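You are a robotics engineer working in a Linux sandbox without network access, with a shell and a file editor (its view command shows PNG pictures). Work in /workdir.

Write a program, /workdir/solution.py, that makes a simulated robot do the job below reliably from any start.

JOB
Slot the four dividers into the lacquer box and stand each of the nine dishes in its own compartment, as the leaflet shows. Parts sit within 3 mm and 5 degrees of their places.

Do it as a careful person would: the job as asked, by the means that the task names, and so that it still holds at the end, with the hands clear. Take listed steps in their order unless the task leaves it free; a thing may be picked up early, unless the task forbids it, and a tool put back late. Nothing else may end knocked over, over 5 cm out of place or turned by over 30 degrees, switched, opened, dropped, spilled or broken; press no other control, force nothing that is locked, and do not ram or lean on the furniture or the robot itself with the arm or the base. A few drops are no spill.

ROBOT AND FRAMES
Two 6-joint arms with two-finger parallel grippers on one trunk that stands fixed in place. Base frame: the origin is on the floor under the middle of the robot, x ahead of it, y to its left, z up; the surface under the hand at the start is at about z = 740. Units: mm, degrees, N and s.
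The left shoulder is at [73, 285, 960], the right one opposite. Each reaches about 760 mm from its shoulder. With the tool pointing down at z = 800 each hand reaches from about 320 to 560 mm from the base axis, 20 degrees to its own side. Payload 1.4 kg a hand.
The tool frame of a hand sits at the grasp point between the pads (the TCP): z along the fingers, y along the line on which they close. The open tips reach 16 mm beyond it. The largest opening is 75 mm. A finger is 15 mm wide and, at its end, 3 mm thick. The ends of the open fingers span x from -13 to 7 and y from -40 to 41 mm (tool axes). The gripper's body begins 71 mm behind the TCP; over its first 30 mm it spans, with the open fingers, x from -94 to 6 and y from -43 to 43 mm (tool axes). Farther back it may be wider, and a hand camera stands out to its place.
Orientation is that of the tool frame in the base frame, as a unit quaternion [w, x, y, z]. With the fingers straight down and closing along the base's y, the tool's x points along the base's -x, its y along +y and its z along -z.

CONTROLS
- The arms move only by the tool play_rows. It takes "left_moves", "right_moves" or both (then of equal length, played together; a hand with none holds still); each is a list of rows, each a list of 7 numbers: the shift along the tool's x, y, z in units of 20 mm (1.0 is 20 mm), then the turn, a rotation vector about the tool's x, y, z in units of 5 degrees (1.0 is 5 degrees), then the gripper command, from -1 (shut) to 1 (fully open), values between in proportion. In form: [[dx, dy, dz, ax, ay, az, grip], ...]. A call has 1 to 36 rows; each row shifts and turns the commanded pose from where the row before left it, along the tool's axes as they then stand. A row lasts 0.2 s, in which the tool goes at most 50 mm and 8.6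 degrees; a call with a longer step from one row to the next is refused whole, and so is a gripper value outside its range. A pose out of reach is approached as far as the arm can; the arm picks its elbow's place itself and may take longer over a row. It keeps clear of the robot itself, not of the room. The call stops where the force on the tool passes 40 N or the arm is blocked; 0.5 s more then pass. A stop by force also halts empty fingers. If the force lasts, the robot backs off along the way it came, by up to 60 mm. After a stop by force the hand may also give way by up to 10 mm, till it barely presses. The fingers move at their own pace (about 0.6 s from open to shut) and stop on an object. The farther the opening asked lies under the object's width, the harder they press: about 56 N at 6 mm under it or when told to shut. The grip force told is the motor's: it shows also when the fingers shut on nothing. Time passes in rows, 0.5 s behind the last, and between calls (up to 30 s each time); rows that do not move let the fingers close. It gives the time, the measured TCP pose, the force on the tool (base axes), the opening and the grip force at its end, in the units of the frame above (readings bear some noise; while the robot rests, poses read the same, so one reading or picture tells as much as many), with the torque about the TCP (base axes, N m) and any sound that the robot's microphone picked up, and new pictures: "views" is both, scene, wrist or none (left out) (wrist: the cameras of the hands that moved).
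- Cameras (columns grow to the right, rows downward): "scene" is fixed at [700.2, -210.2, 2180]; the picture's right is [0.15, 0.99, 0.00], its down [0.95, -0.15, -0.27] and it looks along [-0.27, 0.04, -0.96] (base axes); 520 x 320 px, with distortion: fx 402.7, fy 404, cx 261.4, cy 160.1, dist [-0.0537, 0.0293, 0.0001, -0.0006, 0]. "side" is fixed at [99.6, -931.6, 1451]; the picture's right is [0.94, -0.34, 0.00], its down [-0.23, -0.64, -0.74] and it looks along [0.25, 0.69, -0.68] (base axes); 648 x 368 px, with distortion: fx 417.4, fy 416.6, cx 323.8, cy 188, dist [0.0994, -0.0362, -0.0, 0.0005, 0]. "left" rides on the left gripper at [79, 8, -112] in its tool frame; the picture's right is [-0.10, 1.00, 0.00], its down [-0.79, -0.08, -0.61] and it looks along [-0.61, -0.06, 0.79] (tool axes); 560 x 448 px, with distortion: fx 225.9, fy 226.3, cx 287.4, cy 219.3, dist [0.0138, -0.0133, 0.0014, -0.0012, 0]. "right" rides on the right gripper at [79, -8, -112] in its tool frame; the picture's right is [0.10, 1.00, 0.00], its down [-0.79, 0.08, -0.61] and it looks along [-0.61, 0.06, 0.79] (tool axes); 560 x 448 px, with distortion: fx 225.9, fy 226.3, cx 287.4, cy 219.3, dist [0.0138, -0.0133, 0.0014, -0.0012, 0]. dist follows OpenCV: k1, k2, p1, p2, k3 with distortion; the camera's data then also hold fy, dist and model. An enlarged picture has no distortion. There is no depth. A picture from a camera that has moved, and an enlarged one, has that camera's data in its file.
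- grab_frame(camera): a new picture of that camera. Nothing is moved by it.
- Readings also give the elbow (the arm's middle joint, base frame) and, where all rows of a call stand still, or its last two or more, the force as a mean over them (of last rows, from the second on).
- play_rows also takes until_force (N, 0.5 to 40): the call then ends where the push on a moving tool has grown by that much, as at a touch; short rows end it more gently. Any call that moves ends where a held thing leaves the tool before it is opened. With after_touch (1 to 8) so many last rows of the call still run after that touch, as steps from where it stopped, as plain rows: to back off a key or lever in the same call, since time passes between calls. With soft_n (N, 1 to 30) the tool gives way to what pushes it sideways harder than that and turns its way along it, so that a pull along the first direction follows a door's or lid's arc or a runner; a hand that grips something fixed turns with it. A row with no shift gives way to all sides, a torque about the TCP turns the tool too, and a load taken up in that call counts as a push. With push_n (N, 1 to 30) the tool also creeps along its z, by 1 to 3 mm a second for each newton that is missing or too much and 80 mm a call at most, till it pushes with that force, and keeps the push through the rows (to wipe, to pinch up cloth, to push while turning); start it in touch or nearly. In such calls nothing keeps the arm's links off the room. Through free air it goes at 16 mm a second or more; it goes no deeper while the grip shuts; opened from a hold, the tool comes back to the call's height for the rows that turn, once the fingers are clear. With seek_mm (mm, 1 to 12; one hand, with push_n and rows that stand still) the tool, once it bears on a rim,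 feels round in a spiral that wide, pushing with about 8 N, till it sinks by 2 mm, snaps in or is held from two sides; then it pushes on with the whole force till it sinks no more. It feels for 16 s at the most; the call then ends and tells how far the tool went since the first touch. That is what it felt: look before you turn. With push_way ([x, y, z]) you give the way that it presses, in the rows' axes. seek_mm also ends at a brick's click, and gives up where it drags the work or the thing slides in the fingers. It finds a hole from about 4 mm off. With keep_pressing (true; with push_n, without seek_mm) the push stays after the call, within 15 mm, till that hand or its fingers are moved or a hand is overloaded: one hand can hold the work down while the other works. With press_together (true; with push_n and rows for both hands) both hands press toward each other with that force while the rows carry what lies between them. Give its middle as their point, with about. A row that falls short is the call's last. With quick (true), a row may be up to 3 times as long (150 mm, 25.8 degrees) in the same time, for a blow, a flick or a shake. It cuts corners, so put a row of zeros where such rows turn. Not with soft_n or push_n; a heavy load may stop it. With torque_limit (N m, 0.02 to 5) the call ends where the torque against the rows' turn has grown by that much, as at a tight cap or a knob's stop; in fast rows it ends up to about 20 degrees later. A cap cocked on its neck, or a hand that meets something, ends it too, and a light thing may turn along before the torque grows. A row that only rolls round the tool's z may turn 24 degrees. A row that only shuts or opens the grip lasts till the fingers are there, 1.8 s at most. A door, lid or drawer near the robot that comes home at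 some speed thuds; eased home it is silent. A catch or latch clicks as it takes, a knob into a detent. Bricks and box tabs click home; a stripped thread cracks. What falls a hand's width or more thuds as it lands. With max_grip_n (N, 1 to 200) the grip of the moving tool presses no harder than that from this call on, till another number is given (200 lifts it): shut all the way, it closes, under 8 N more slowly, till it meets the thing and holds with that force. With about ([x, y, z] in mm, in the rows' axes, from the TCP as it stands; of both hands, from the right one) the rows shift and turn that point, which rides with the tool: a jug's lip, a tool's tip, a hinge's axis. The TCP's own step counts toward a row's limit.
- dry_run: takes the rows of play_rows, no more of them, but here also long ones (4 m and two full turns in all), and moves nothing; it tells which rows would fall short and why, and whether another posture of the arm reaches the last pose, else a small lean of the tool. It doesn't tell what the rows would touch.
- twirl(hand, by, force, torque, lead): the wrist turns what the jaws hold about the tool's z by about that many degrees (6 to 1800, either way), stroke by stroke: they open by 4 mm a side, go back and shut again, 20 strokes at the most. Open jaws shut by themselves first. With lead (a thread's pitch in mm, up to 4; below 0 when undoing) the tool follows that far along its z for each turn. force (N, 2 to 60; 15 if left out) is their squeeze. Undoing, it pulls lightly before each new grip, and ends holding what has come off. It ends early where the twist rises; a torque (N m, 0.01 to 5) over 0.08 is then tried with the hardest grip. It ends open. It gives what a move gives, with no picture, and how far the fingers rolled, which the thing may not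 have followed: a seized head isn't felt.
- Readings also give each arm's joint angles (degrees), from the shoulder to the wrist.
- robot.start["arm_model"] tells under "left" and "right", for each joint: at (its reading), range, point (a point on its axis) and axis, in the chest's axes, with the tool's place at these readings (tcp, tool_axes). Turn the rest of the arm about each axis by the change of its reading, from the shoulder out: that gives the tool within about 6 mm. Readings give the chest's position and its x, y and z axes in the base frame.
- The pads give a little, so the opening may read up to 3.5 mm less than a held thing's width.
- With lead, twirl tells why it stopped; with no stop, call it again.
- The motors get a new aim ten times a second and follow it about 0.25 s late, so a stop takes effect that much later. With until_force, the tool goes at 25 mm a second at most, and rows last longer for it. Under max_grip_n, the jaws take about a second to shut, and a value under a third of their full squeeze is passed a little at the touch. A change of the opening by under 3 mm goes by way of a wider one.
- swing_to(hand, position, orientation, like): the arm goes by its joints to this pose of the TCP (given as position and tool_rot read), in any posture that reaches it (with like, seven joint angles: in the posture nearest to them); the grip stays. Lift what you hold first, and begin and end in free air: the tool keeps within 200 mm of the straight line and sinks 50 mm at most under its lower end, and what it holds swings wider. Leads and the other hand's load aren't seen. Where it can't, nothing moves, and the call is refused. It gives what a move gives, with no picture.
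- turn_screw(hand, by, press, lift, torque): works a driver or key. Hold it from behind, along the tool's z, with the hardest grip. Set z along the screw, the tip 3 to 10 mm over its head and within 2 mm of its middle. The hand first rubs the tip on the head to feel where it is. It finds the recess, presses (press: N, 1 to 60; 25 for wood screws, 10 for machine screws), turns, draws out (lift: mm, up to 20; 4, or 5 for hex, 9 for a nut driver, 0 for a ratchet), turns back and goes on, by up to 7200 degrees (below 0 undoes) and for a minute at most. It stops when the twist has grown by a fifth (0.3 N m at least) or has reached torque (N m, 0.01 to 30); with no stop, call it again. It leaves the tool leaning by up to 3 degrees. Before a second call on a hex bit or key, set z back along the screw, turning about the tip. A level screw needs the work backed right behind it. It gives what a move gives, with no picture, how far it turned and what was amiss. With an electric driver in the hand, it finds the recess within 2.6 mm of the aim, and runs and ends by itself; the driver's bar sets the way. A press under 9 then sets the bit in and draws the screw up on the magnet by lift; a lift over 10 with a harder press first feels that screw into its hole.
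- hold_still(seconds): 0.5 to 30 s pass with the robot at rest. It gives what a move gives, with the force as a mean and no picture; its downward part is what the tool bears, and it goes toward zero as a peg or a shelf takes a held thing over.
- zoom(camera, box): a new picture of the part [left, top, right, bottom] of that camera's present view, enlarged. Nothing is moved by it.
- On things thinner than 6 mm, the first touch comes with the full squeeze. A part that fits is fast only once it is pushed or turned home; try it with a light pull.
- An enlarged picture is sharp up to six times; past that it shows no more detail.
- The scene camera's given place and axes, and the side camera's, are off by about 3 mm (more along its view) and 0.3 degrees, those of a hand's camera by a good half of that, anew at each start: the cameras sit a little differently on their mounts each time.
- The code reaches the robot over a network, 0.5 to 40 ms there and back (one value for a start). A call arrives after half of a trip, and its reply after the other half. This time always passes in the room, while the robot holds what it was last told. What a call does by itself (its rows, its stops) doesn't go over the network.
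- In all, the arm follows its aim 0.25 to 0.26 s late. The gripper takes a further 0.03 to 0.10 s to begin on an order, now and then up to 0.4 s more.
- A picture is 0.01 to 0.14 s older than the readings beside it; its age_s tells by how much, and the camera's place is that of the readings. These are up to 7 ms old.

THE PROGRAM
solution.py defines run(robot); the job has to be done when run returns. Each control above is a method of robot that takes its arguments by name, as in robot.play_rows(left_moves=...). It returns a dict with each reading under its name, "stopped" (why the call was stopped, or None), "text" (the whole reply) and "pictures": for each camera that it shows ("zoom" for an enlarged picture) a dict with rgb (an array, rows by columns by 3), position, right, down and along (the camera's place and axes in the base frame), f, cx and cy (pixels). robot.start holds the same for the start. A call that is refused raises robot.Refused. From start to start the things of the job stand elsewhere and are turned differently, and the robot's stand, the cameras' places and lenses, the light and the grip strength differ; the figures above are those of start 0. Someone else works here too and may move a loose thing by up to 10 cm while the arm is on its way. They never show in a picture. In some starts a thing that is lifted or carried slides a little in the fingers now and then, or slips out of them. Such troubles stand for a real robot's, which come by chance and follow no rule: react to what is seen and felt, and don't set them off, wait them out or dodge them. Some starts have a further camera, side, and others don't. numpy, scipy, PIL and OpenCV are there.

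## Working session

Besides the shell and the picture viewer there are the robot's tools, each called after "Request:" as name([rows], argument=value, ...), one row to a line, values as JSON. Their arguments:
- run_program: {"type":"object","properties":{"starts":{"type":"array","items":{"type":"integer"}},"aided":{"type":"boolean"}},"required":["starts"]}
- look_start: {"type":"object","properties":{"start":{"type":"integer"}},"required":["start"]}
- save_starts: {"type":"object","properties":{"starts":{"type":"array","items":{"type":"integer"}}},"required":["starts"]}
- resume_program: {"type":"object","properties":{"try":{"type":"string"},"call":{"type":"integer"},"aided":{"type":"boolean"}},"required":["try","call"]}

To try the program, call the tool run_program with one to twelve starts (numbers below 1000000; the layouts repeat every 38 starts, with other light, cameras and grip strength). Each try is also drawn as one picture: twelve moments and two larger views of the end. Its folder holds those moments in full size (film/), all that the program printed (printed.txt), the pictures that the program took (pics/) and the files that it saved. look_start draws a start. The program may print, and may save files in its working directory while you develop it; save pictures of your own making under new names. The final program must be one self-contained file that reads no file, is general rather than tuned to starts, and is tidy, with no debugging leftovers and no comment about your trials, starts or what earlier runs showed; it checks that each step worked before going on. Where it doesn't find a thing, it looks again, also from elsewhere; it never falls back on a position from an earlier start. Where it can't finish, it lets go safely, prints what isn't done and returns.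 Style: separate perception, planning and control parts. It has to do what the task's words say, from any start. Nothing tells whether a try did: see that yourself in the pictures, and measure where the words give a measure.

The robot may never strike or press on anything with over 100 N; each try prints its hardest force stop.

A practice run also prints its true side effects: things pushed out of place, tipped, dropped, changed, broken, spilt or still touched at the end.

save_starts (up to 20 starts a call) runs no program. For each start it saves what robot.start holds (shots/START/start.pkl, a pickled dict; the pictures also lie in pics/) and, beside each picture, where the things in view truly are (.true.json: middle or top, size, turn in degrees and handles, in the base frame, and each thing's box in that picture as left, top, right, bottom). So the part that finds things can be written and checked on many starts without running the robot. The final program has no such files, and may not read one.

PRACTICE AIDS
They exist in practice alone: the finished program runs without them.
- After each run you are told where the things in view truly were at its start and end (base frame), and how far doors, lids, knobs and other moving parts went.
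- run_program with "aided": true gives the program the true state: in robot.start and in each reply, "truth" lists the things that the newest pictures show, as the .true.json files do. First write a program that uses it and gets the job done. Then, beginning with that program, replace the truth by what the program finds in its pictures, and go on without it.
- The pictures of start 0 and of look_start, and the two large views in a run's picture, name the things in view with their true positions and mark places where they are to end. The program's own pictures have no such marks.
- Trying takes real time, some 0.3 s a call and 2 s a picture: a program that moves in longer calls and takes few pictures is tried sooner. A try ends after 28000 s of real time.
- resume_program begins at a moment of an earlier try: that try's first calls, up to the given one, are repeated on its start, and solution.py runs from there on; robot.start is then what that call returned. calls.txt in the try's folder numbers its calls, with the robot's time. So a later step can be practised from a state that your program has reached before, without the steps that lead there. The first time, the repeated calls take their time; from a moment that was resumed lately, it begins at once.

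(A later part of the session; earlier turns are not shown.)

Request:
run_program(starts=[88,66,72,44,100,53,60,70,39,65,56,73], aided=true)

```text
start 88: the program ran to its end; ended at 899 s after 492 calls; force stops 0; side effects: none; picture: runs/020_start88/film.png
truly, at the start (base frame, mm): lacquer box middle [446.0, -6.0, 755.0], turned -91.0 degrees; plain divider middle [515.0, 310.0, 755.0], turned 0.0 degrees; black divider middle [515.0, 360.0, 755.0], turned 0.0 degrees; plain divider middle [515.0, 210.0, 755.0], turned 0.0 degrees; black divider middle [515.0, 260.0, 755.0], turned 0.0 degrees; black bean dish middle [571.0, -478.0, 760.0], turned -38.0 degrees; egg roll dish middle [428.0, -196.0, 764.0], turned -23.0 degrees; kelp roll dish middle [383.0, -280.0, 764.0], turned 99.0 degrees; fish cake dish middle [801.0, -270.0, 760.0], turned -99.0 degrees; prawn dish middle [523.0, -372.0, 764.0], turned 43.0 degrees; chestnut dish middle [550.0, -285.0, 764.0], turned 125.0 degrees; lotus root dish middle [428.0, -363.0, 764.0], turned -112.0 degrees; salmon roe dish middle [515.0, -193.0, 764.0], turned 169.0 degrees; carrot dish middle [636.0, -2.0, 760.0], turned -89.0 degrees; serving tray middle [515.0, -275.0, 746.0], turned -90.0 degrees; divider tray middle [515.0, 285.0, 746.0], turned -90.0 degrees
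truly, at the end (base frame, mm): lacquer box middle [446.0, -6.0, 755.0], turned -91.0 degrees; plain divider middle [406.0, -5.0, 758.0], turned -91.0 degrees; black divider middle [446.0, 33.0, 758.0], turned -1.0 degrees; plain divider middle [485.0, -7.0, 758.0], turned -91.0 degrees; black divider middle [445.0, -46.0, 758.0], turned -1.0 degrees; black bean dish middle [528.0, 72.0, 767.0], turned 22.0 degrees; egg roll dish middle [526.0, -5.0, 767.0], turned -2.0 degrees; kelp roll dish middle [523.0, -86.0, 767.0], turned 140.0 degrees; fish cake dish middle [448.0, 72.0, 767.0], turned -59.0 degrees; prawn dish middle [446.0, -6.0, 767.0], turned 92.0 degrees; chestnut dish middle [444.0, -86.0, 767.0], turned -106.0 degrees; lotus root dish middle [369.0, 76.0, 767.0], turned -50.0 degrees; salmon roe dish middle [367.0, -6.0, 767.0], turned -160.0 degrees; carrot dish middle [364.0, -83.0, 767.0], turned -110.0 degrees

start 66: the program ran to its end; ended at 874 s after 480 calls; force stops 0; side effects: none; picture: runs/020_start66/film.png
truly, at the start (base frame, mm): lacquer box middle [404.0, -47.0, 755.0], turned -92.0 degrees; plain divider middle [461.0, 265.0, 755.0], turned 3.0 degrees; black divider middle [458.0, 315.0, 755.0], turned 3.0 degrees; plain divider middle [466.0, 166.0, 755.0], turned 3.0 degrees; black divider middle [463.0, 215.0, 755.0], turned 3.0 degrees; black bean dish middle [793.0, -356.0, 760.0], turned -21.0 degrees; egg roll dish middle [577.0, -54.0, 760.0], turned 96.0 degrees; kelp roll dish middle [552.0, -546.0, 760.0], turned 169.0 degrees; fish cake dish middle [450.0, -522.0, 760.0], turned 16.0 degrees; prawn dish middle [280.0, -284.0, 762.0], turned -64.0 degrees; chestnut dish middle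 [565.0, -325.0, 764.0], turned 95.0 degrees; lotus root dish middle [418.0, -389.0, 764.0], turned 167.0 degrees; salmon roe dish middle [475.0, -228.0, 764.0], turned -63.0 degrees; carrot dish middle [565.0, -411.0, 764.0], turned 122.0 degrees; divider tray middle [462.0, 240.0, 746.0], turned -87.0 degrees; serving tray middle [465.0, -325.0, 746.0], turned -90.0 degrees
truly, at the end (base frame, mm): lacquer box middle [404.0, -47.0, 755.0], turned -92.0 degrees; plain divider middle [444.0, -49.0, 758.0], turned -92.0 degrees; black divider middle [406.0, -8.0, 758.0], turned -2.0 degrees; plain divider middle [365.0, -46.0, 758.0], turned -92.0 degrees; black divider middle [403.0, -87.0, 758.0], turned -2.0 degrees; black bean dish middle [485.0, 28.0, 767.0], turned 24.0 degrees; egg roll dish middle [484.0, -49.0, 767.0], turned 104.0 degrees; kelp roll dish middle [481.0, -131.0, 767.0], turned -121.0 degrees; fish cake dish middle [406.0, 33.0, 767.0], turned 87.0 degrees; prawn dish middle [405.0, -47.0, 767.0], turned -66.0 degrees; chestnut dish middle [402.0, -127.0, 767.0], turned 135.0 degrees; lotus root dish middle [328.0, 35.0, 767.0], turned -142.0 degrees; salmon roe dish middle [326.0, -46.0, 767.0], turned -33.0 degrees; carrot dish middle [323.0, -124.0, 767.0], turned 172.0 degrees; divider tray middle [462.0, 240.0, 746.0], turned -87.0 degrees

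start 72: the program ran to its end; ended at 259 s after 154 calls; force stops 0; side effects: none; picture: runs/020_start72/film.png
truly, at the start (base frame, mm): lacquer box middle [506.0, -43.0, 755.0], turned 97.0 degrees; plain divider middle [515.0, 260.0, 755.0], turned 0.0 degrees; black divider middle [515.0, 310.0, 755.0], turned 0.0 degrees; plain divider middle [515.0, 160.0, 755.0], turned 0.0 degrees; black divider middle [515.0, 210.0, 755.0], turned 0.0 degrees; black bean dish middle [501.0, -520.0, 760.0], turned 141.0 degrees; egg roll dish middle [615.0, -296.0, 764.0], turned -40.0 degrees; kelp roll dish middle [520.0, -376.0, 764.0], turned 115.0 degrees; fish cake dish middle [753.0, -517.0, 760.0], turned -84.0 degrees; prawn dish middle [330.0, -236.0, 762.0], turned -156.0 degrees; chestnut dish middle [716.0, -403.0, 760.0], turned 166.0 degrees; lotus root dish middle [362.0, -489.0, 760.0], turned 17.0 degrees; salmon roe dish middle [515.0, -243.0, 764.0], turned 169.0 degrees; carrot dish middle [330.0, -367.0, 762.0], turned 117.0 degrees; divider tray middle [515.0, 235.0, 746.0], turned -90.0 degrees; serving tray middle [515.0, -325.0, 746.0], turned -90.0 degrees
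truly, at the end (base frame, mm): lacquer box middle [506.0, -43.0, 755.0], turned 97.0 degrees; plain divider middle [515.0, 260.0, 755.0], turned 0.0 degrees; black divider middle [515.0, 310.0, 755.0], turned 0.0 degrees; plain divider middle [515.0, 160.0, 755.0], turned 0.0 degrees; black divider middle [515.0, 210.0, 755.0], turned 0.0 degrees; black bean dish middle [501.0, -520.0, 760.0], turned 141.0 degrees; egg roll dish middle [615.0, -296.0, 764.0], turned -40.0 degrees; kelp roll dish middle [520.0, -376.0, 764.0], turned 115.0 degrees; fish cake dish middle [753.0, -517.0, 760.0], turned -84.0 degrees; prawn dish middle [330.0, -236.0, 762.0], turned -156.0 degrees; chestnut dish middle [716.0, -403.0, 760.0], turned 166.0 degrees; lotus root dish middle [362.0, -489.0, 760.0], turned 17.0 degrees; salmon roe dish middle [515.0, -243.0, 764.0], turned 169.0 degrees; carrot dish middle [330.0, -367.0, 762.0], turned 117.0 degrees; divider tray middle [515.0, 235.0, 746.0], turned -90.0 degrees; lacquer box leaflet middle [799.0, -58.0, 873.0], turned -88.0 degrees

start 44: the program ran to its end; ended at 890 s after 549 calls; force stops 0; side effects: none; picture: runs/020_start44/film.png
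truly, at the start (base frame, mm): lacquer box middle [415.0, -40.0, 755.0], turned -94.0 degrees; plain divider middle [465.0, 268.0, 755.0], turned 2.0 degrees; black divider middle [463.0, 318.0, 755.0], turned 2.0 degrees; plain divider middle [469.0, 168.0, 755.0], turned 2.0 degrees; black divider middle [467.0, 218.0, 755.0], turned 2.0 degrees; black bean dish middle [370.0, -228.0, 764.0], turned -57.0 degrees; egg roll dish middle [522.0, -230.0, 764.0], turned 175.0 degrees; kelp roll dish middle [466.0, -554.0, 760.0], turned -168.0 degrees; fish cake dish middle [390.0, -520.0, 760.0], turned -80.0 degrees; prawn dish middle [562.0, -348.0, 764.0], turned 174.0 degrees; chestnut dish middle [448.0, -333.0, 764.0], turned -20.0 degrees; lotus root dish middle [661.0, -533.0, 760.0], turned 26.0 degrees; salmon roe dish middle [366.0, -332.0, 764.0], turned 49.0 degrees; carrot dish middle [779.0, -320.0, 760.0], turned -56.0 degrees; serving tray middle [465.0, -325.0, 746.0], turned -90.0 degrees; divider tray middle [466.0, 243.0, 746.0], turned -88.0 degrees
truly, at the end (base frame, mm): lacquer box middle [415.0, -40.0, 755.0], turned -94.0 degrees; plain divider middle [454.0, -43.0, 759.0], turned -94.0 degrees; black divider middle [412.0, -79.0, 758.0], turned -4.0 degrees; plain divider middle [376.0, -37.0, 758.0], turned -94.0 degrees; black divider middle [418.0, 1.0, 771.0], turned -4.0 degrees; black bean dish middle [370.0, -228.0, 764.0], turned -57.0 degrees; egg roll dish middle [522.0, -230.0, 764.0], turned 175.0 degrees; kelp roll dish middle [466.0, -554.0, 760.0], turned -168.0 degrees; fish cake dish middle [390.0, -520.0, 760.0], turned -80.0 degrees; prawn dish middle [562.0, -348.0, 764.0], turned 174.0 degrees; chestnut dish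 middle [448.0, -333.0, 764.0], turned -20.0 degrees; lotus root dish middle [661.0, -533.0, 760.0], turned 26.0 degrees; salmon roe dish middle [366.0, -332.0, 764.0], turned 49.0 degrees; carrot dish middle [779.0, -320.0, 760.0], turned -56.0 degrees; divider tray middle [466.0, 244.0, 746.0], turned -88.0 degrees

start 100: the program ran to its end; ended at 1039 s after 565 calls; force stops 0; side effects: none; picture: runs/020_start100/film.png
truly, at the start (base frame, mm): lacquer box middle [466.0, -95.0, 755.0], turned -91.0 degrees; plain divider middle [503.0, 222.0, 755.0], turned -3.0 degrees; black divider middle [505.0, 271.0, 755.0], turned -3.0 degrees; plain divider middle [498.0, 122.0, 755.0], turned -3.0 degrees; black divider middle [500.0, 172.0, 755.0], turned -3.0 degrees; black bean dish middle [490.0, -471.0, 764.0], turned 160.0 degrees; egg roll dish middle [765.0, -367.0, 760.0], turned -79.0 degrees; kelp roll dish middle [442.0, -367.0, 764.0], turned -102.0 degrees; fish cake dish middle [522.0, -560.0, 760.0], turned -122.0 degrees; prawn dish middle [330.0, -316.0, 762.0], turned 117.0 degrees; chestnut dish middle [615.0, -375.0, 764.0], turned 95.0 degrees; lotus root dish middle [727.0, -547.0, 760.0], turned 29.0 degrees; salmon roe dish middle [371.0, -576.0, 760.0], turned -89.0 degrees; carrot dish middle [649.0, -198.0, 760.0], turned -17.0 degrees; divider tray middle [501.0, 197.0, 746.0], turned -93.0 degrees; serving tray middle [515.0, -375.0, 746.0], turned -90.0 degrees
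truly, at the end (base frame, mm): lacquer box middle [466.0, -95.0, 755.0], turned -91.0 degrees; plain divider middle [506.0, -95.0, 758.0], turned -91.0 degrees; black divider middle [466.0, -134.0, 758.0], turned -1.0 degrees; plain divider middle [427.0, -94.0, 758.0], turned -91.0 degrees; black divider middle [467.0, -55.0, 758.0], turned -1.0 degrees; black bean dish middle [546.0, -19.0, 767.0], turned -143.0 degrees; egg roll dish middle [545.0, -96.0, 767.0], turned -48.0 degrees; kelp roll dish middle [545.0, -175.0, 767.0], turned -50.0 degrees; fish cake dish middle [467.0, -17.0, 767.0], turned -51.0 degrees; prawn dish middle [466.0, -95.0, 767.0], turned 157.0 degrees; chestnut dish middle [465.0, -175.0, 767.0], turned -127.0 degrees; lotus root dish middle [388.0, -15.0, 767.0], turned 88.0 degrees; salmon roe dish middle [387.0, -95.0, 767.0], turned -9.0 degrees; carrot dish middle [386.0, -173.0, 767.0], turned 101.0 degrees

start 53: the program ran to its end; ended at 315 s after 206 calls; force stops 0; side effects: none; picture: runs/020_start53/film.png
truly, at the start (base frame, mm): lacquer box middle [346.0, -47.0, 755.0], turned 87.0 degrees; plain divider middle [358.0, 270.0, 755.0], turned -5.0 degrees; black divider middle [362.0, 320.0, 755.0], turned -5.0 degrees; plain divider middle [350.0, 171.0, 755.0], turned -5.0 degrees; black divider middle [354.0, 221.0, 755.0], turned -5.0 degrees; black bean dish middle [365.0, -407.0, 764.0], turned -90.0 degrees; egg roll dish middle [545.0, -468.0, 760.0], turned 86.0 degrees; kelp roll dish middle [372.0, -322.0, 764.0], turned -101.0 degrees; fish cake dish middle [368.0, -498.0, 760.0], turned -156.0 degrees; prawn dish middle [269.0, -229.0, 764.0], turned 110.0 degrees;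 chestnut dish middle [177.0, -268.0, 760.0], turned 84.0 degrees; lotus root dish middle [228.0, -489.0, 760.0], turned -57.0 degrees; salmon roe dish middle [497.0, -268.0, 765.0], turned 59.0 degrees; carrot dish middle [467.0, -349.0, 764.0], turned -111.0 degrees; divider tray middle [356.0, 245.0, 746.0], turned -95.0 degrees; serving tray middle [365.0, -325.0, 746.0], turned -90.0 degrees
truly, at the end (base frame, mm): lacquer box middle [346.0, -47.0, 755.0], turned 87.0 degrees; plain divider middle [358.0, 271.0, 755.0], turned -5.0 degrees; black divider middle [362.0, 320.0, 755.0], turned -5.0 degrees; plain divider middle [386.0, -48.0, 758.0], turned -93.0 degrees; black divider middle [354.0, 221.0, 755.0], turned -5.0 degrees; black bean dish middle [365.0, -407.0, 764.0], turned -90.0 degrees; egg roll dish middle [545.0, -468.0, 760.0], turned 86.0 degrees; kelp roll dish middle [372.0, -322.0, 764.0], turned -101.0 degrees; fish cake dish middle [368.0, -498.0, 760.0], turned -156.0 degrees; prawn dish middle [269.0, -229.0, 764.0], turned 110.0 degrees; chestnut dish middle [177.0, -268.0, 760.0], turned 84.0 degrees; lotus root dish middle [228.0, -489.0, 760.0], turned -57.0 degrees; salmon roe dish middle [497.0, -268.0, 765.0], turned 59.0 degrees; carrot dish middle [467.0, -349.0, 764.0], turned -111.0 degrees; divider tray middle [356.0, 246.0, 746.0], turned -95.0 degrees

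start 60: the program ran to its end; ended at 881 s after 509 calls; force stops 0; side effects: none; picture: runs/020_start60/film.png
truly, at the start (base frame, mm): lacquer box middle [532.0, 0.0, 755.0], turned -90.0 degrees; plain divider middle [565.0, 310.0, 755.0], turned 0.0 degrees; black divider middle [565.0, 360.0, 755.0], turned 0.0 degrees; plain divider middle [565.0, 210.0, 755.0], turned 0.0 degrees; black divider middle [565.0, 260.0, 755.0], turned 0.0 degrees; black bean dish middle [604.0, -471.0, 760.0], turned 4.0 degrees; egg roll dish middle [665.0, -193.0, 764.0], turned -53.0 degrees; kelp roll dish middle [465.0, -275.0, 764.0], turned -16.0 degrees; fish cake dish middle [692.0, -477.0, 760.0], turned 93.0 degrees; prawn dish middle [456.0, -178.0, 764.0], turned -156.0 degrees; chestnut dish middle [483.0, -351.0, 764.0], turned 87.0 degrees; lotus root dish middle [380.0, -297.0, 762.0], turned 175.0 degrees; salmon roe dish middle [477.0, -444.0, 760.0], turned -12.0 degrees; carrot dish middle [579.0, -284.0, 764.0], turned -100.0 degrees; divider tray middle [565.0, 285.0, 746.0], turned -90.0 degrees
truly, at the end (base frame, mm): lacquer box middle [532.0, 1.0, 755.0], turned -90.0 degrees; plain divider middle [571.0, 0.0, 758.0], turned -90.0 degrees; black divider middle [532.0, 40.0, 758.0], turned 0.0 degrees; plain divider middle [492.0, 1.0, 758.0], turned -90.0 degrees; black divider middle [531.0, -39.0, 758.0], turned 0.0 degrees; black bean dish middle [610.0, 80.0, 767.0], turned 34.0 degrees; egg roll dish middle [612.0, 1.0, 767.0], turned -23.0 degrees; kelp roll dish middle [612.0, -80.0, 767.0], turned 15.0 degrees; fish cake dish middle [531.0, 78.0, 767.0], turned 141.0 degrees; prawn dish middle [531.0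, 0.0, 767.0], turned -135.0 degrees; chestnut dish middle [532.0, -80.0, 767.0], turned 123.0 degrees; lotus root dish middle [452.0, 81.0, 767.0], turned 137.0 degrees; salmon roe dish middle [452.0, 0.0, 767.0], turned 37.0 degrees; carrot dish middle [453.0, -78.0, 767.0], turned -59.0 degrees

start 70: the program ran to its end; ended at 841 s after 484 calls; force stops 0; side effects: none; picture: runs/020_start70/film.png
truly, at the start (base frame, mm): lacquer box middle [510.0, 52.0, 755.0], turned -84.0 degrees; plain divider middle [571.0, 368.0, 755.0], turned 1.0 degrees; black divider middle [570.0, 418.0, 755.0], turned 1.0 degrees; plain divider middle [572.0, 268.0, 755.0], turned 1.0 degrees; black divider middle [571.0, 318.0, 755.0], turned 1.0 degrees; black bean dish middle [485.0, -300.0, 764.0], turned 14.0 degrees; egg roll dish middle [665.0, -143.0, 764.0], turned -53.0 degrees; kelp roll dish middle [623.0, -421.0, 760.0], turned -135.0 degrees; fish cake dish middle [493.0, -435.0, 760.0], turned 168.0 degrees; prawn dish middle [382.0, -361.0, 762.0], turned 172.0 degrees; chestnut dish middle [671.0, -308.0, 764.0], turned 156.0 degrees; lotus root dish middle [380.0, -245.0, 762.0], turned -103.0 degrees; salmon roe dish middle [565.0, -143.0, 764.0], turned 169.0 degrees; carrot dish middle [486.0, -215.0, 764.0], turned -18.0 degrees; divider tray middle [571.0, 343.0, 746.0], turned -89.0 degrees
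truly, at the end (base frame, mm): lacquer box middle [510.0, 52.0, 755.0], turned -84.0 degrees; plain divider middle [470.0, 48.0, 758.0], turned -84.0 degrees; black divider middle [506.0, 91.0, 758.0], turned 6.0 degrees; plain divider middle [549.0, 56.0, 758.0], turned -84.0 degrees; black divider middle [513.0, 12.0, 758.0], turned 6.0 degrees; black bean dish middle [581.0, 137.0, 767.0], turned 60.0 degrees; egg roll dish middle [590.0, 61.0, 767.0], turned -13.0 degrees; kelp roll dish middle [596.0, -20.0, 767.0], turned -75.0 degrees; fish cake dish middle [503.0, 129.0, 767.0], turned -121.0 degrees; prawn dish middle [509.0, 52.0, 767.0], turned -127.0 degrees; chestnut dish middle [518.0, -27.0, 767.0], turned -155.0 degrees; lotus root dish middle [424.0, 121.0, 767.0], turned -63.0 degrees; salmon roe dish middle [432.0, 44.0, 767.0], turned -160.0 degrees; carrot dish middle [439.0, -35.0, 767.0], turned 10.0 degrees

start 39: the program ran to its end; ended at 498 s after 297 calls; force stops 0; side effects: osechi black2 is still touched; picture: runs/020_start39/film.png
truly, at the start (base frame, mm): lacquer box middle [370.0, -55.0, 755.0], turned -91.0 degrees; plain divider middle [397.0, 266.0, 755.0], turned 0.0 degrees; black divider middle [398.0, 316.0, 755.0], turned 0.0 degrees; plain divider middle [397.0, 166.0, 755.0], turned 0.0 degrees; black divider middle [397.0, 216.0, 755.0], turned 0.0 degrees; black bean dish middle [415.0, -407.0, 764.0], turned -90.0 degrees; egg roll dish middle [230.0, -235.0, 762.0], turned 172.0 degrees; kelp roll dish middle [457.0, -228.0, 764.0], turned 99.0 degrees; fish cake dish middle [563.0, -546.0, 760.0], turned 111.0 degrees; prawn dish middle [555.0, -117.0, 760.0], turned -99.0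 degrees; chestnut dish middle [545.0, -296.0, 764.0], turned -169.0 degrees; lotus root dish middle [323.0, -346.0, 764.0], turned 138.0 degrees; salmon roe dish middle [712.0, -446.0, 760.0], turned 60.0 degrees; carrot dish middle [436.0, -330.0, 764.0], turned -45.0 degrees; serving tray middle [415.0, -325.0, 746.0], turned -90.0 degrees; divider tray middle [397.0, 241.0, 746.0], turned -90.0 degrees
truly, at the end (base frame, mm): lacquer box middle [370.0, -55.0, 755.0], turned -91.0 degrees; plain divider middle [331.0, -54.0, 758.0], turned -91.0 degrees; black divider middle [370.0, -94.0, 758.0], turned -1.0 degrees; plain divider middle [410.0, -56.0, 758.0], turned -91.0 degrees; black divider middle [382.0, -91.0, 794.0], turned 0.0 degrees; black bean dish middle [415.0, -407.0, 764.0], turned -90.0 degrees; egg roll dish middle [230.0, -235.0, 762.0], turned 172.0 degrees; kelp roll dish middle [457.0, -228.0, 764.0], turned 99.0 degrees; fish cake dish middle [563.0, -546.0, 760.0], turned 111.0 degrees; prawn dish middle [555.0, -117.0, 760.0], turned -99.0 degrees; chestnut dish middle [545.0, -296.0, 764.0], turned -169.0 degrees; lotus root dish middle [323.0, -346.0, 764.0], turned 138.0 degrees; salmon roe dish middle [712.0, -446.0, 760.0], turned 60.0 degrees; carrot dish middle [436.0, -330.0, 764.0], turned -45.0 degrees; serving tray middle [415.0, -325.0, 746.0], turned -90.0 degrees; divider tray middle [397.0, 241.0, 746.0], turned -90.0 degrees

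start 65: the program ran to its end; ended at 572 s after 350 calls; force stops 0; side effects: osechi black2 is still touched; picture: runs/020_start65/film.png
truly, at the start (base frame, mm): lacquer box middle [352.0, -57.0, 755.0], turned -90.0 degrees; plain divider middle [415.0, 260.0, 755.0], turned 0.0 degrees; black divider middle [415.0, 310.0, 755.0], turned 0.0 degrees; plain divider middle [415.0, 160.0, 755.0], turned 0.0 degrees; black divider middle [415.0, 210.0, 755.0], turned 0.0 degrees; black bean dish middle [230.0, -373.0, 762.0], turned -15.0 degrees; egg roll dish middle [726.0, -333.0, 760.0], turned -27.0 degrees; kelp roll dish middle [382.0, -527.0, 760.0], turned 50.0 degrees; fish cake dish middle [513.0, -386.0, 764.0], turned 108.0 degrees; prawn dish middle [532.0, -45.0, 760.0], turned 94.0 degrees; chestnut dish middle [532.0, -122.0, 760.0], turned -65.0 degrees; lotus root dish middle [348.0, -301.0, 764.0], turned -156.0 degrees; salmon roe dish middle [538.0, -273.0, 764.0], turned -59.0 degrees; carrot dish middle [435.0, -417.0, 764.0], turned -73.0 degrees; serving tray middle [415.0, -325.0, 746.0], turned -90.0 degrees; divider tray middle [415.0, 235.0, 746.0], turned -90.0 degrees
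truly, at the end (base frame, mm): lacquer box middle [352.0, -57.0, 755.0], turned -90.0 degrees; plain divider middle [313.0, -56.0, 758.0], turned -90.0 degrees; black divider middle [415.0, 310.0, 755.0], turned 0.0 degrees; plain divider middle [392.0, -56.0, 758.0], turned -90.0 degrees; black divider middle [344.0, -95.0, 795.0], turned 0.0 degrees; black bean dish middle [230.0, -373.0, 762.0], turned -15.0 degrees; egg roll dish middle [726.0, -333.0, 760.0], turned -27.0 degrees; kelp roll dish middle [382.0, -527.0, 760.0], turned 50.0 degrees; fish cake dish middle [513.0, -386.0, 764.0], turned 108.0 degrees; prawn dish middle [532.0, -45.0, 760.0], turned 94.0 degrees; chestnut dish middle [532.0, -122.0, 760.0], turned -65.0 degrees; lotus root dish middle [348.0, -301.0, 764.0], turned -156.0 degrees; salmon roe dish middle [538.0, -273.0, 764.0], turned -59.0 degrees; carrot dish middle [435.0, -417.0, 764.0], turned -73.0 degrees; serving tray middle [415.0, -325.0, 746.0], turned -90.0 degrees; divider tray middle [415.0, 235.0, 746.0], turned -90.0 degrees

start 56: the program ran to its end; ended at 938 s after 588 calls; force stops 0; side effects: osechi black1 is still touched; picture: runs/020_start56/film.png
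truly, at the start (base frame, mm): lacquer box middle [360.0, -39.0, 755.0], turned -88.0 degrees; plain divider middle [415.0, 260.0, 755.0], turned 0.0 degrees; black divider middle [415.0, 310.0, 755.0], turned 0.0 degrees; plain divider middle [415.0, 160.0, 755.0], turned 0.0 degrees; black divider middle [415.0, 210.0, 755.0], turned 0.0 degrees; black bean dish middle [440.0, -520.0, 760.0], turned -49.0 degrees; egg roll dish middle [723.0, -335.0, 760.0], turned 7.0 degrees; kelp roll dish middle [315.0, -325.0, 764.0], turned -16.0 degrees; fish cake dish middle [443.0, -412.0, 764.0], turned 121.0 degrees; prawn dish middle [230.0, -246.0, 762.0], turned -7.0 degrees; chestnut dish middle [515.0, -325.0, 764.0], turned 95.0 degrees; lotus root dish middle [325.0, -517.0, 760.0], turned 2.0 degrees; salmon roe dish middle [326.0, -231.0, 764.0], turned -37.0 degrees; carrot dish middle [423.0, -285.0, 764.0], turned -174.0 degrees; serving tray middle [415.0, -325.0, 746.0], turned -90.0 degrees; divider tray middle [415.0, 235.0, 746.0], turned -90.0 degrees
truly, at the end (base frame, mm): lacquer box middle [360.0, -39.0, 755.0], turned -88.0 degrees; plain divider middle [399.0, -38.0, 758.0], turned -88.0 degrees; black divider middle [365.0, -77.0, 803.0], turned 2.0 degrees; plain divider middle [321.0, -40.0, 758.0], turned -88.0 degrees; black divider middle [361.0, -79.0, 758.0], turned 2.0 degrees; black bean dish middle [440.0, -520.0, 760.0], turned -49.0 degrees; egg roll dish middle [723.0, -335.0, 760.0], turned 7.0 degrees; kelp roll dish middle [315.0, -325.0, 764.0], turned -16.0 degrees; fish cake dish middle [443.0, -412.0, 764.0], turned 121.0 degrees; prawn dish middle [230.0, -246.0, 762.0], turned -7.0 degrees; chestnut dish middle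 [515.0, -325.0, 764.0], turned 95.0 degrees; lotus root dish middle [325.0, -517.0, 760.0], turned 2.0 degrees; salmon roe dish middle [326.0, -231.0, 764.0], turned -37.0 degrees; carrot dish middle [423.0, -285.0, 764.0], turned -174.0 degrees; serving tray middle [415.0, -325.0, 746.0], turned -90.0 degrees; divider tray middle [415.0, 235.0, 746.0], turned -90.0 degrees

start 73: the program ran to its end; ended at 915 s after 582 calls; force stops 0; side effects: osechi black1 is still touched; picture: runs/020_start73/film.png
truly, at the start (base frame, mm): lacquer box middle [300.0, 1.0, 755.0], turned -92.0 degrees; plain divider middle [360.0, 310.0, 755.0], turned -1.0 degrees; black divider middle [361.0, 360.0, 755.0], turned -1.0 degrees; plain divider middle [359.0, 210.0, 755.0], turned -1.0 degrees; black divider middle [359.0, 260.0, 755.0], turned -1.0 degrees; black bean dish middle [456.0, -367.0, 764.0], turned -27.0 degrees; egg roll dish middle [491.0, 104.0, 760.0], turned 135.0 degrees; kelp roll dish middle [674.0, -316.0, 760.0], turned 162.0 degrees; fish cake dish middle [456.0, -456.0, 760.0], turned 175.0 degrees; prawn dish middle [265.0, -193.0, 764.0], turned 58.0 degrees; chestnut dish middle [451.0, -196.0, 764.0], turned -36.0 degrees; lotus root dish middle [367.0, -463.0, 760.0], turned 149.0 degrees; salmon roe dish middle [368.0, -344.0, 764.0], turned -124.0 degrees; carrot dish middle [245.0, -309.0, 764.0], turned -66.0 degrees; serving tray middle [365.0, -275.0, 746.0], turned -90.0 degrees; divider tray middle [360.0, 285.0, 746.0], turned -91.0 degrees
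truly, at the end (base frame, mm): lacquer box middle [300.0, 1.0, 755.0], turned -92.0 degrees; plain divider middle [339.0, 0.0, 758.0], turned -92.0 degrees; black divider middle [298.0, -37.0, 800.0], turned -2.0 degrees; plain divider middle [261.0, 3.0, 758.0], turned -92.0 degrees; black divider middle [359.0, 260.0, 755.0], turned -1.0 degrees; black bean dish middle [456.0, -367.0, 764.0], turned -27.0 degrees; egg roll dish middle [491.0, 104.0, 760.0], turned 135.0 degrees; kelp roll dish middle [674.0, -316.0, 760.0], turned 162.0 degrees; fish cake dish middle [456.0, -456.0, 760.0], turned 175.0 degrees; prawn dish middle [265.0, -193.0, 764.0], turned 58.0 degrees; chestnut dish middle [451.0, -196.0, 764.0], turned -36.0 degrees; lotus root dish middle [367.0, -463.0, 760.0], turned 149.0 degrees; salmon roe dish middle [368.0, -344.0, 764.0], turned -124.0 degrees; carrot dish middle [245.0, -309.0, 764.0], turned -66.0 degrees; serving tray middle [365.0, -275.0, 746.0], turned -90.0 degrees; divider tray middle [360.0, 285.0, 746.0], turned -91.0 degrees
```

```bash
cd /workdir/dev; python3 ov.py 020
```

```text
020_start100 PLAI63 + PLAI93 + BLAC116 <c123 nosee black divider> BLAC136 + BLAC162 + BLAC193 + BLAC223 =2.4 BLAC240 =6.5 BLAC260 =2.5 BLAC277 =2.6 BLAC296 =1.6 EGG316 =218.7 EGG339 =0.7 KELP359 =0.5 FISH376 =1.7 PRAW393 =0.9 CHES412 =2.8 CHES433 =0.9 LOTU450 =480.4 LOTU469 =1.2 SALM491 =1.5 CARR510 =2.2 CARR532 =0.8 All dividers and dishes are in their places.
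020_start39 PLAI64 + PLAI96 + BLAC126 - + BLAC163 <c163 no black divider is to be seen within reach> BLAC176 <c186 nosee black divider> <c203 nosee black divider> <c220 nosee black divider> <c237 nosee black divider> - <c280 nosee black divider> <c297 nosee black divider> Not in place: black divider, black divider, black bean dish, egg roll dish, kelp roll dish, fish cake dish, prawn dish, chestnut dish, lotus root dish
020_start44 PLAI64 - - - - <c133 plain divider does not go into its slot> - - - + PLAI204 + PLAI238 + BLAC266 + BLAC294 - - - - <c348 black divider does not go into its slot> <c363 nosee black divider> - - - - <c462 black divider does not go into its slot> + BLAC493 <c501 nosee black divider> BLAC515 <c515 no black divider is to be seen within reach> BLAC527 <c527 no black divider is to be seen within reach> BLAC538 <c538 no black divider is to be seen within reach> Not in place: black divider, black bean dish, egg roll dish, kelp roll dish, fish cake dish, prawn dish, chestnut dish, lotus root dish, salmon roe di
020_start53 PLAI64 + PLAI86 <c88 nosee plain divider> PLAI101 <c103 nosee plain divider> PLAI116 <c118 nosee plain divider> PLAI131 <c133 nosee plain divider> PLAI146 <c148 nosee plain divider> PLAI161 <c163 nosee plain divider> PLAI176 <c178 nosee plain divider> PLAI191 <c193 nosee plain divider> Not in place: plain divider, black divider, black divider, black bean dish, egg roll dish, kelp roll dish, fish cake dish, prawn dish, chestnut dish, 
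020_start56 PLAI64 + PLAI87 + BLAC111 - - - - <c162 black divider does not go into its slot> - - - - <c225 black divider does not go into its slot> - - - - <c284 black divider does not go into its slot> - - - - <c351 black divider does not go into its slot> - - - - <c413 black divider does not go into its slot> - - - - <c480 black divider does not go into its slot> - - - + BLAC565 - <c588 nosee black divider> Not in place: black divider, black divider, black bean dish, egg roll dish, kelp roll dish, fish cake dish, prawn dish, chestnut dish, lotus root dish
020_start60 PLAI63 + PLAI101 + BLAC127 + BLAC153 + BLAC180 =0.5 EGG200 =2.1 EGG221 =2.7 EGG252 =0.9 KELP273 =1.9 FISH292 =1.9 PRAW310 =1.3 CHES327 =1.2 LOTU344 <c353 right arm cannot reach there> <c384 right arm cannot reach there> LOTU398 =2.6 LOTU417 <c424 left row 9 SLIP [444. 79. 831.] 20.3> LOTU437 =1.9 SALM459 =0.9 CARR479 =0.7 All dividers and dishes are in their places.
020_start65 PLAI64 + PLAI87 + BLAC116 <c126 nosee black divider> <c143 nosee black divider> <c160 nosee black divider> <c177 nosee black divider> - - <c219 nosee black divider> - - - - <c273 black divider does not go into its slot> <c290 nosee black divider> - - - - <c350 black divider does not go into its slot> Not in place: black divider, black divider, black bean dish, egg roll dish, kelp roll dish, fish cake dish, prawn dish, chestnut dish, lotus root dish
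020_start66 PLAI63 + PLAI85 + BLAC109 + BLAC143 + BLAC168 =440.1 BLAC191 =1.3 EGG213 =0.5 KELP230 =1.9 FISH252 =2.7 FISH272 =2.4 FISH293 =2.1 FISH315 =1.8 PRAW332 <c342 right row 11 SLIP [ 270. -280. 822.] 20.6> PRAW356 =0.5 CHES372 =0.9 LOTU387 =1.8 SALM404 =0.9 CARR419 =0.8 LOTU450 =1.4 All dividers and dishes are in their places.
020_start70 PLAI63 + PLAI88 + BLAC113 + BLAC148 + BLAC178 =226.1 BLAC198 <c208 left row 9 SLIP [441. -45. 834.] 20.7> BLAC221 =0.8 EGG242 =1.9 KELP265 =2.2 KELP287 =2.0 KELP305 =1.0 FISH325 =1.5 PRAW346 =1.3 CHES364 =0.8 LOTU387 =1.6 SALM411 =0.6 CARR435 =2.1 CARR452 =0.9 All dividers and dishes are in their places.
020_start72 <c21 right arm has no clear way> <c40 right arm has no clear way> <c59 right arm has no clear way> <c78 right arm has no clear way> <c97 right arm has no clear way> <c116 right arm has no clear way> <c135 right arm has no clear way> <c154 right arm has no clear way> Not in place: plain divider, plain divider, black divider, black divider, black bean dish, egg roll dish, kelp roll dish, fish cake dish, prawn dish, 
020_start73 PLAI60 + PLAI86 + BLAC112 - - - - <c165 black divider does not go into its slot> - - - - <c226 black divider does not go into its slot> - - - - <c289 black divider does not go into its slot> - - - - <c347 black divider does not go into its slot> - - - - <c405 black divider does not go into its slot> - - - - <c462 black divider does not go into its slot> - - - - <c518 black divider does not go into its slot> - - - - <c582 black divider does not go into its slot> Not in place: black divider, black divider, black bean dish, egg roll dish, kelp roll dish, fish cake dish, prawn dish, chestnut dish, lotus root dish
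020_start88 PLAI64 + PLAI99 + BLAC121 - - + BLAC172 - - + BLAC224 =1.7 EGG246 =3.7 EGG267 =1.7 KELP284 =0.8 FISH302 =348.5 FISH327 =1.5 PRAW345 =0.5 CHES364 =2.1 CHES381 =1.3 LOTU398 =2.8 LOTU416 =1.2 SALM439 =1.2 CARR459 =1.7 All dividers and dishes are in their places.
```

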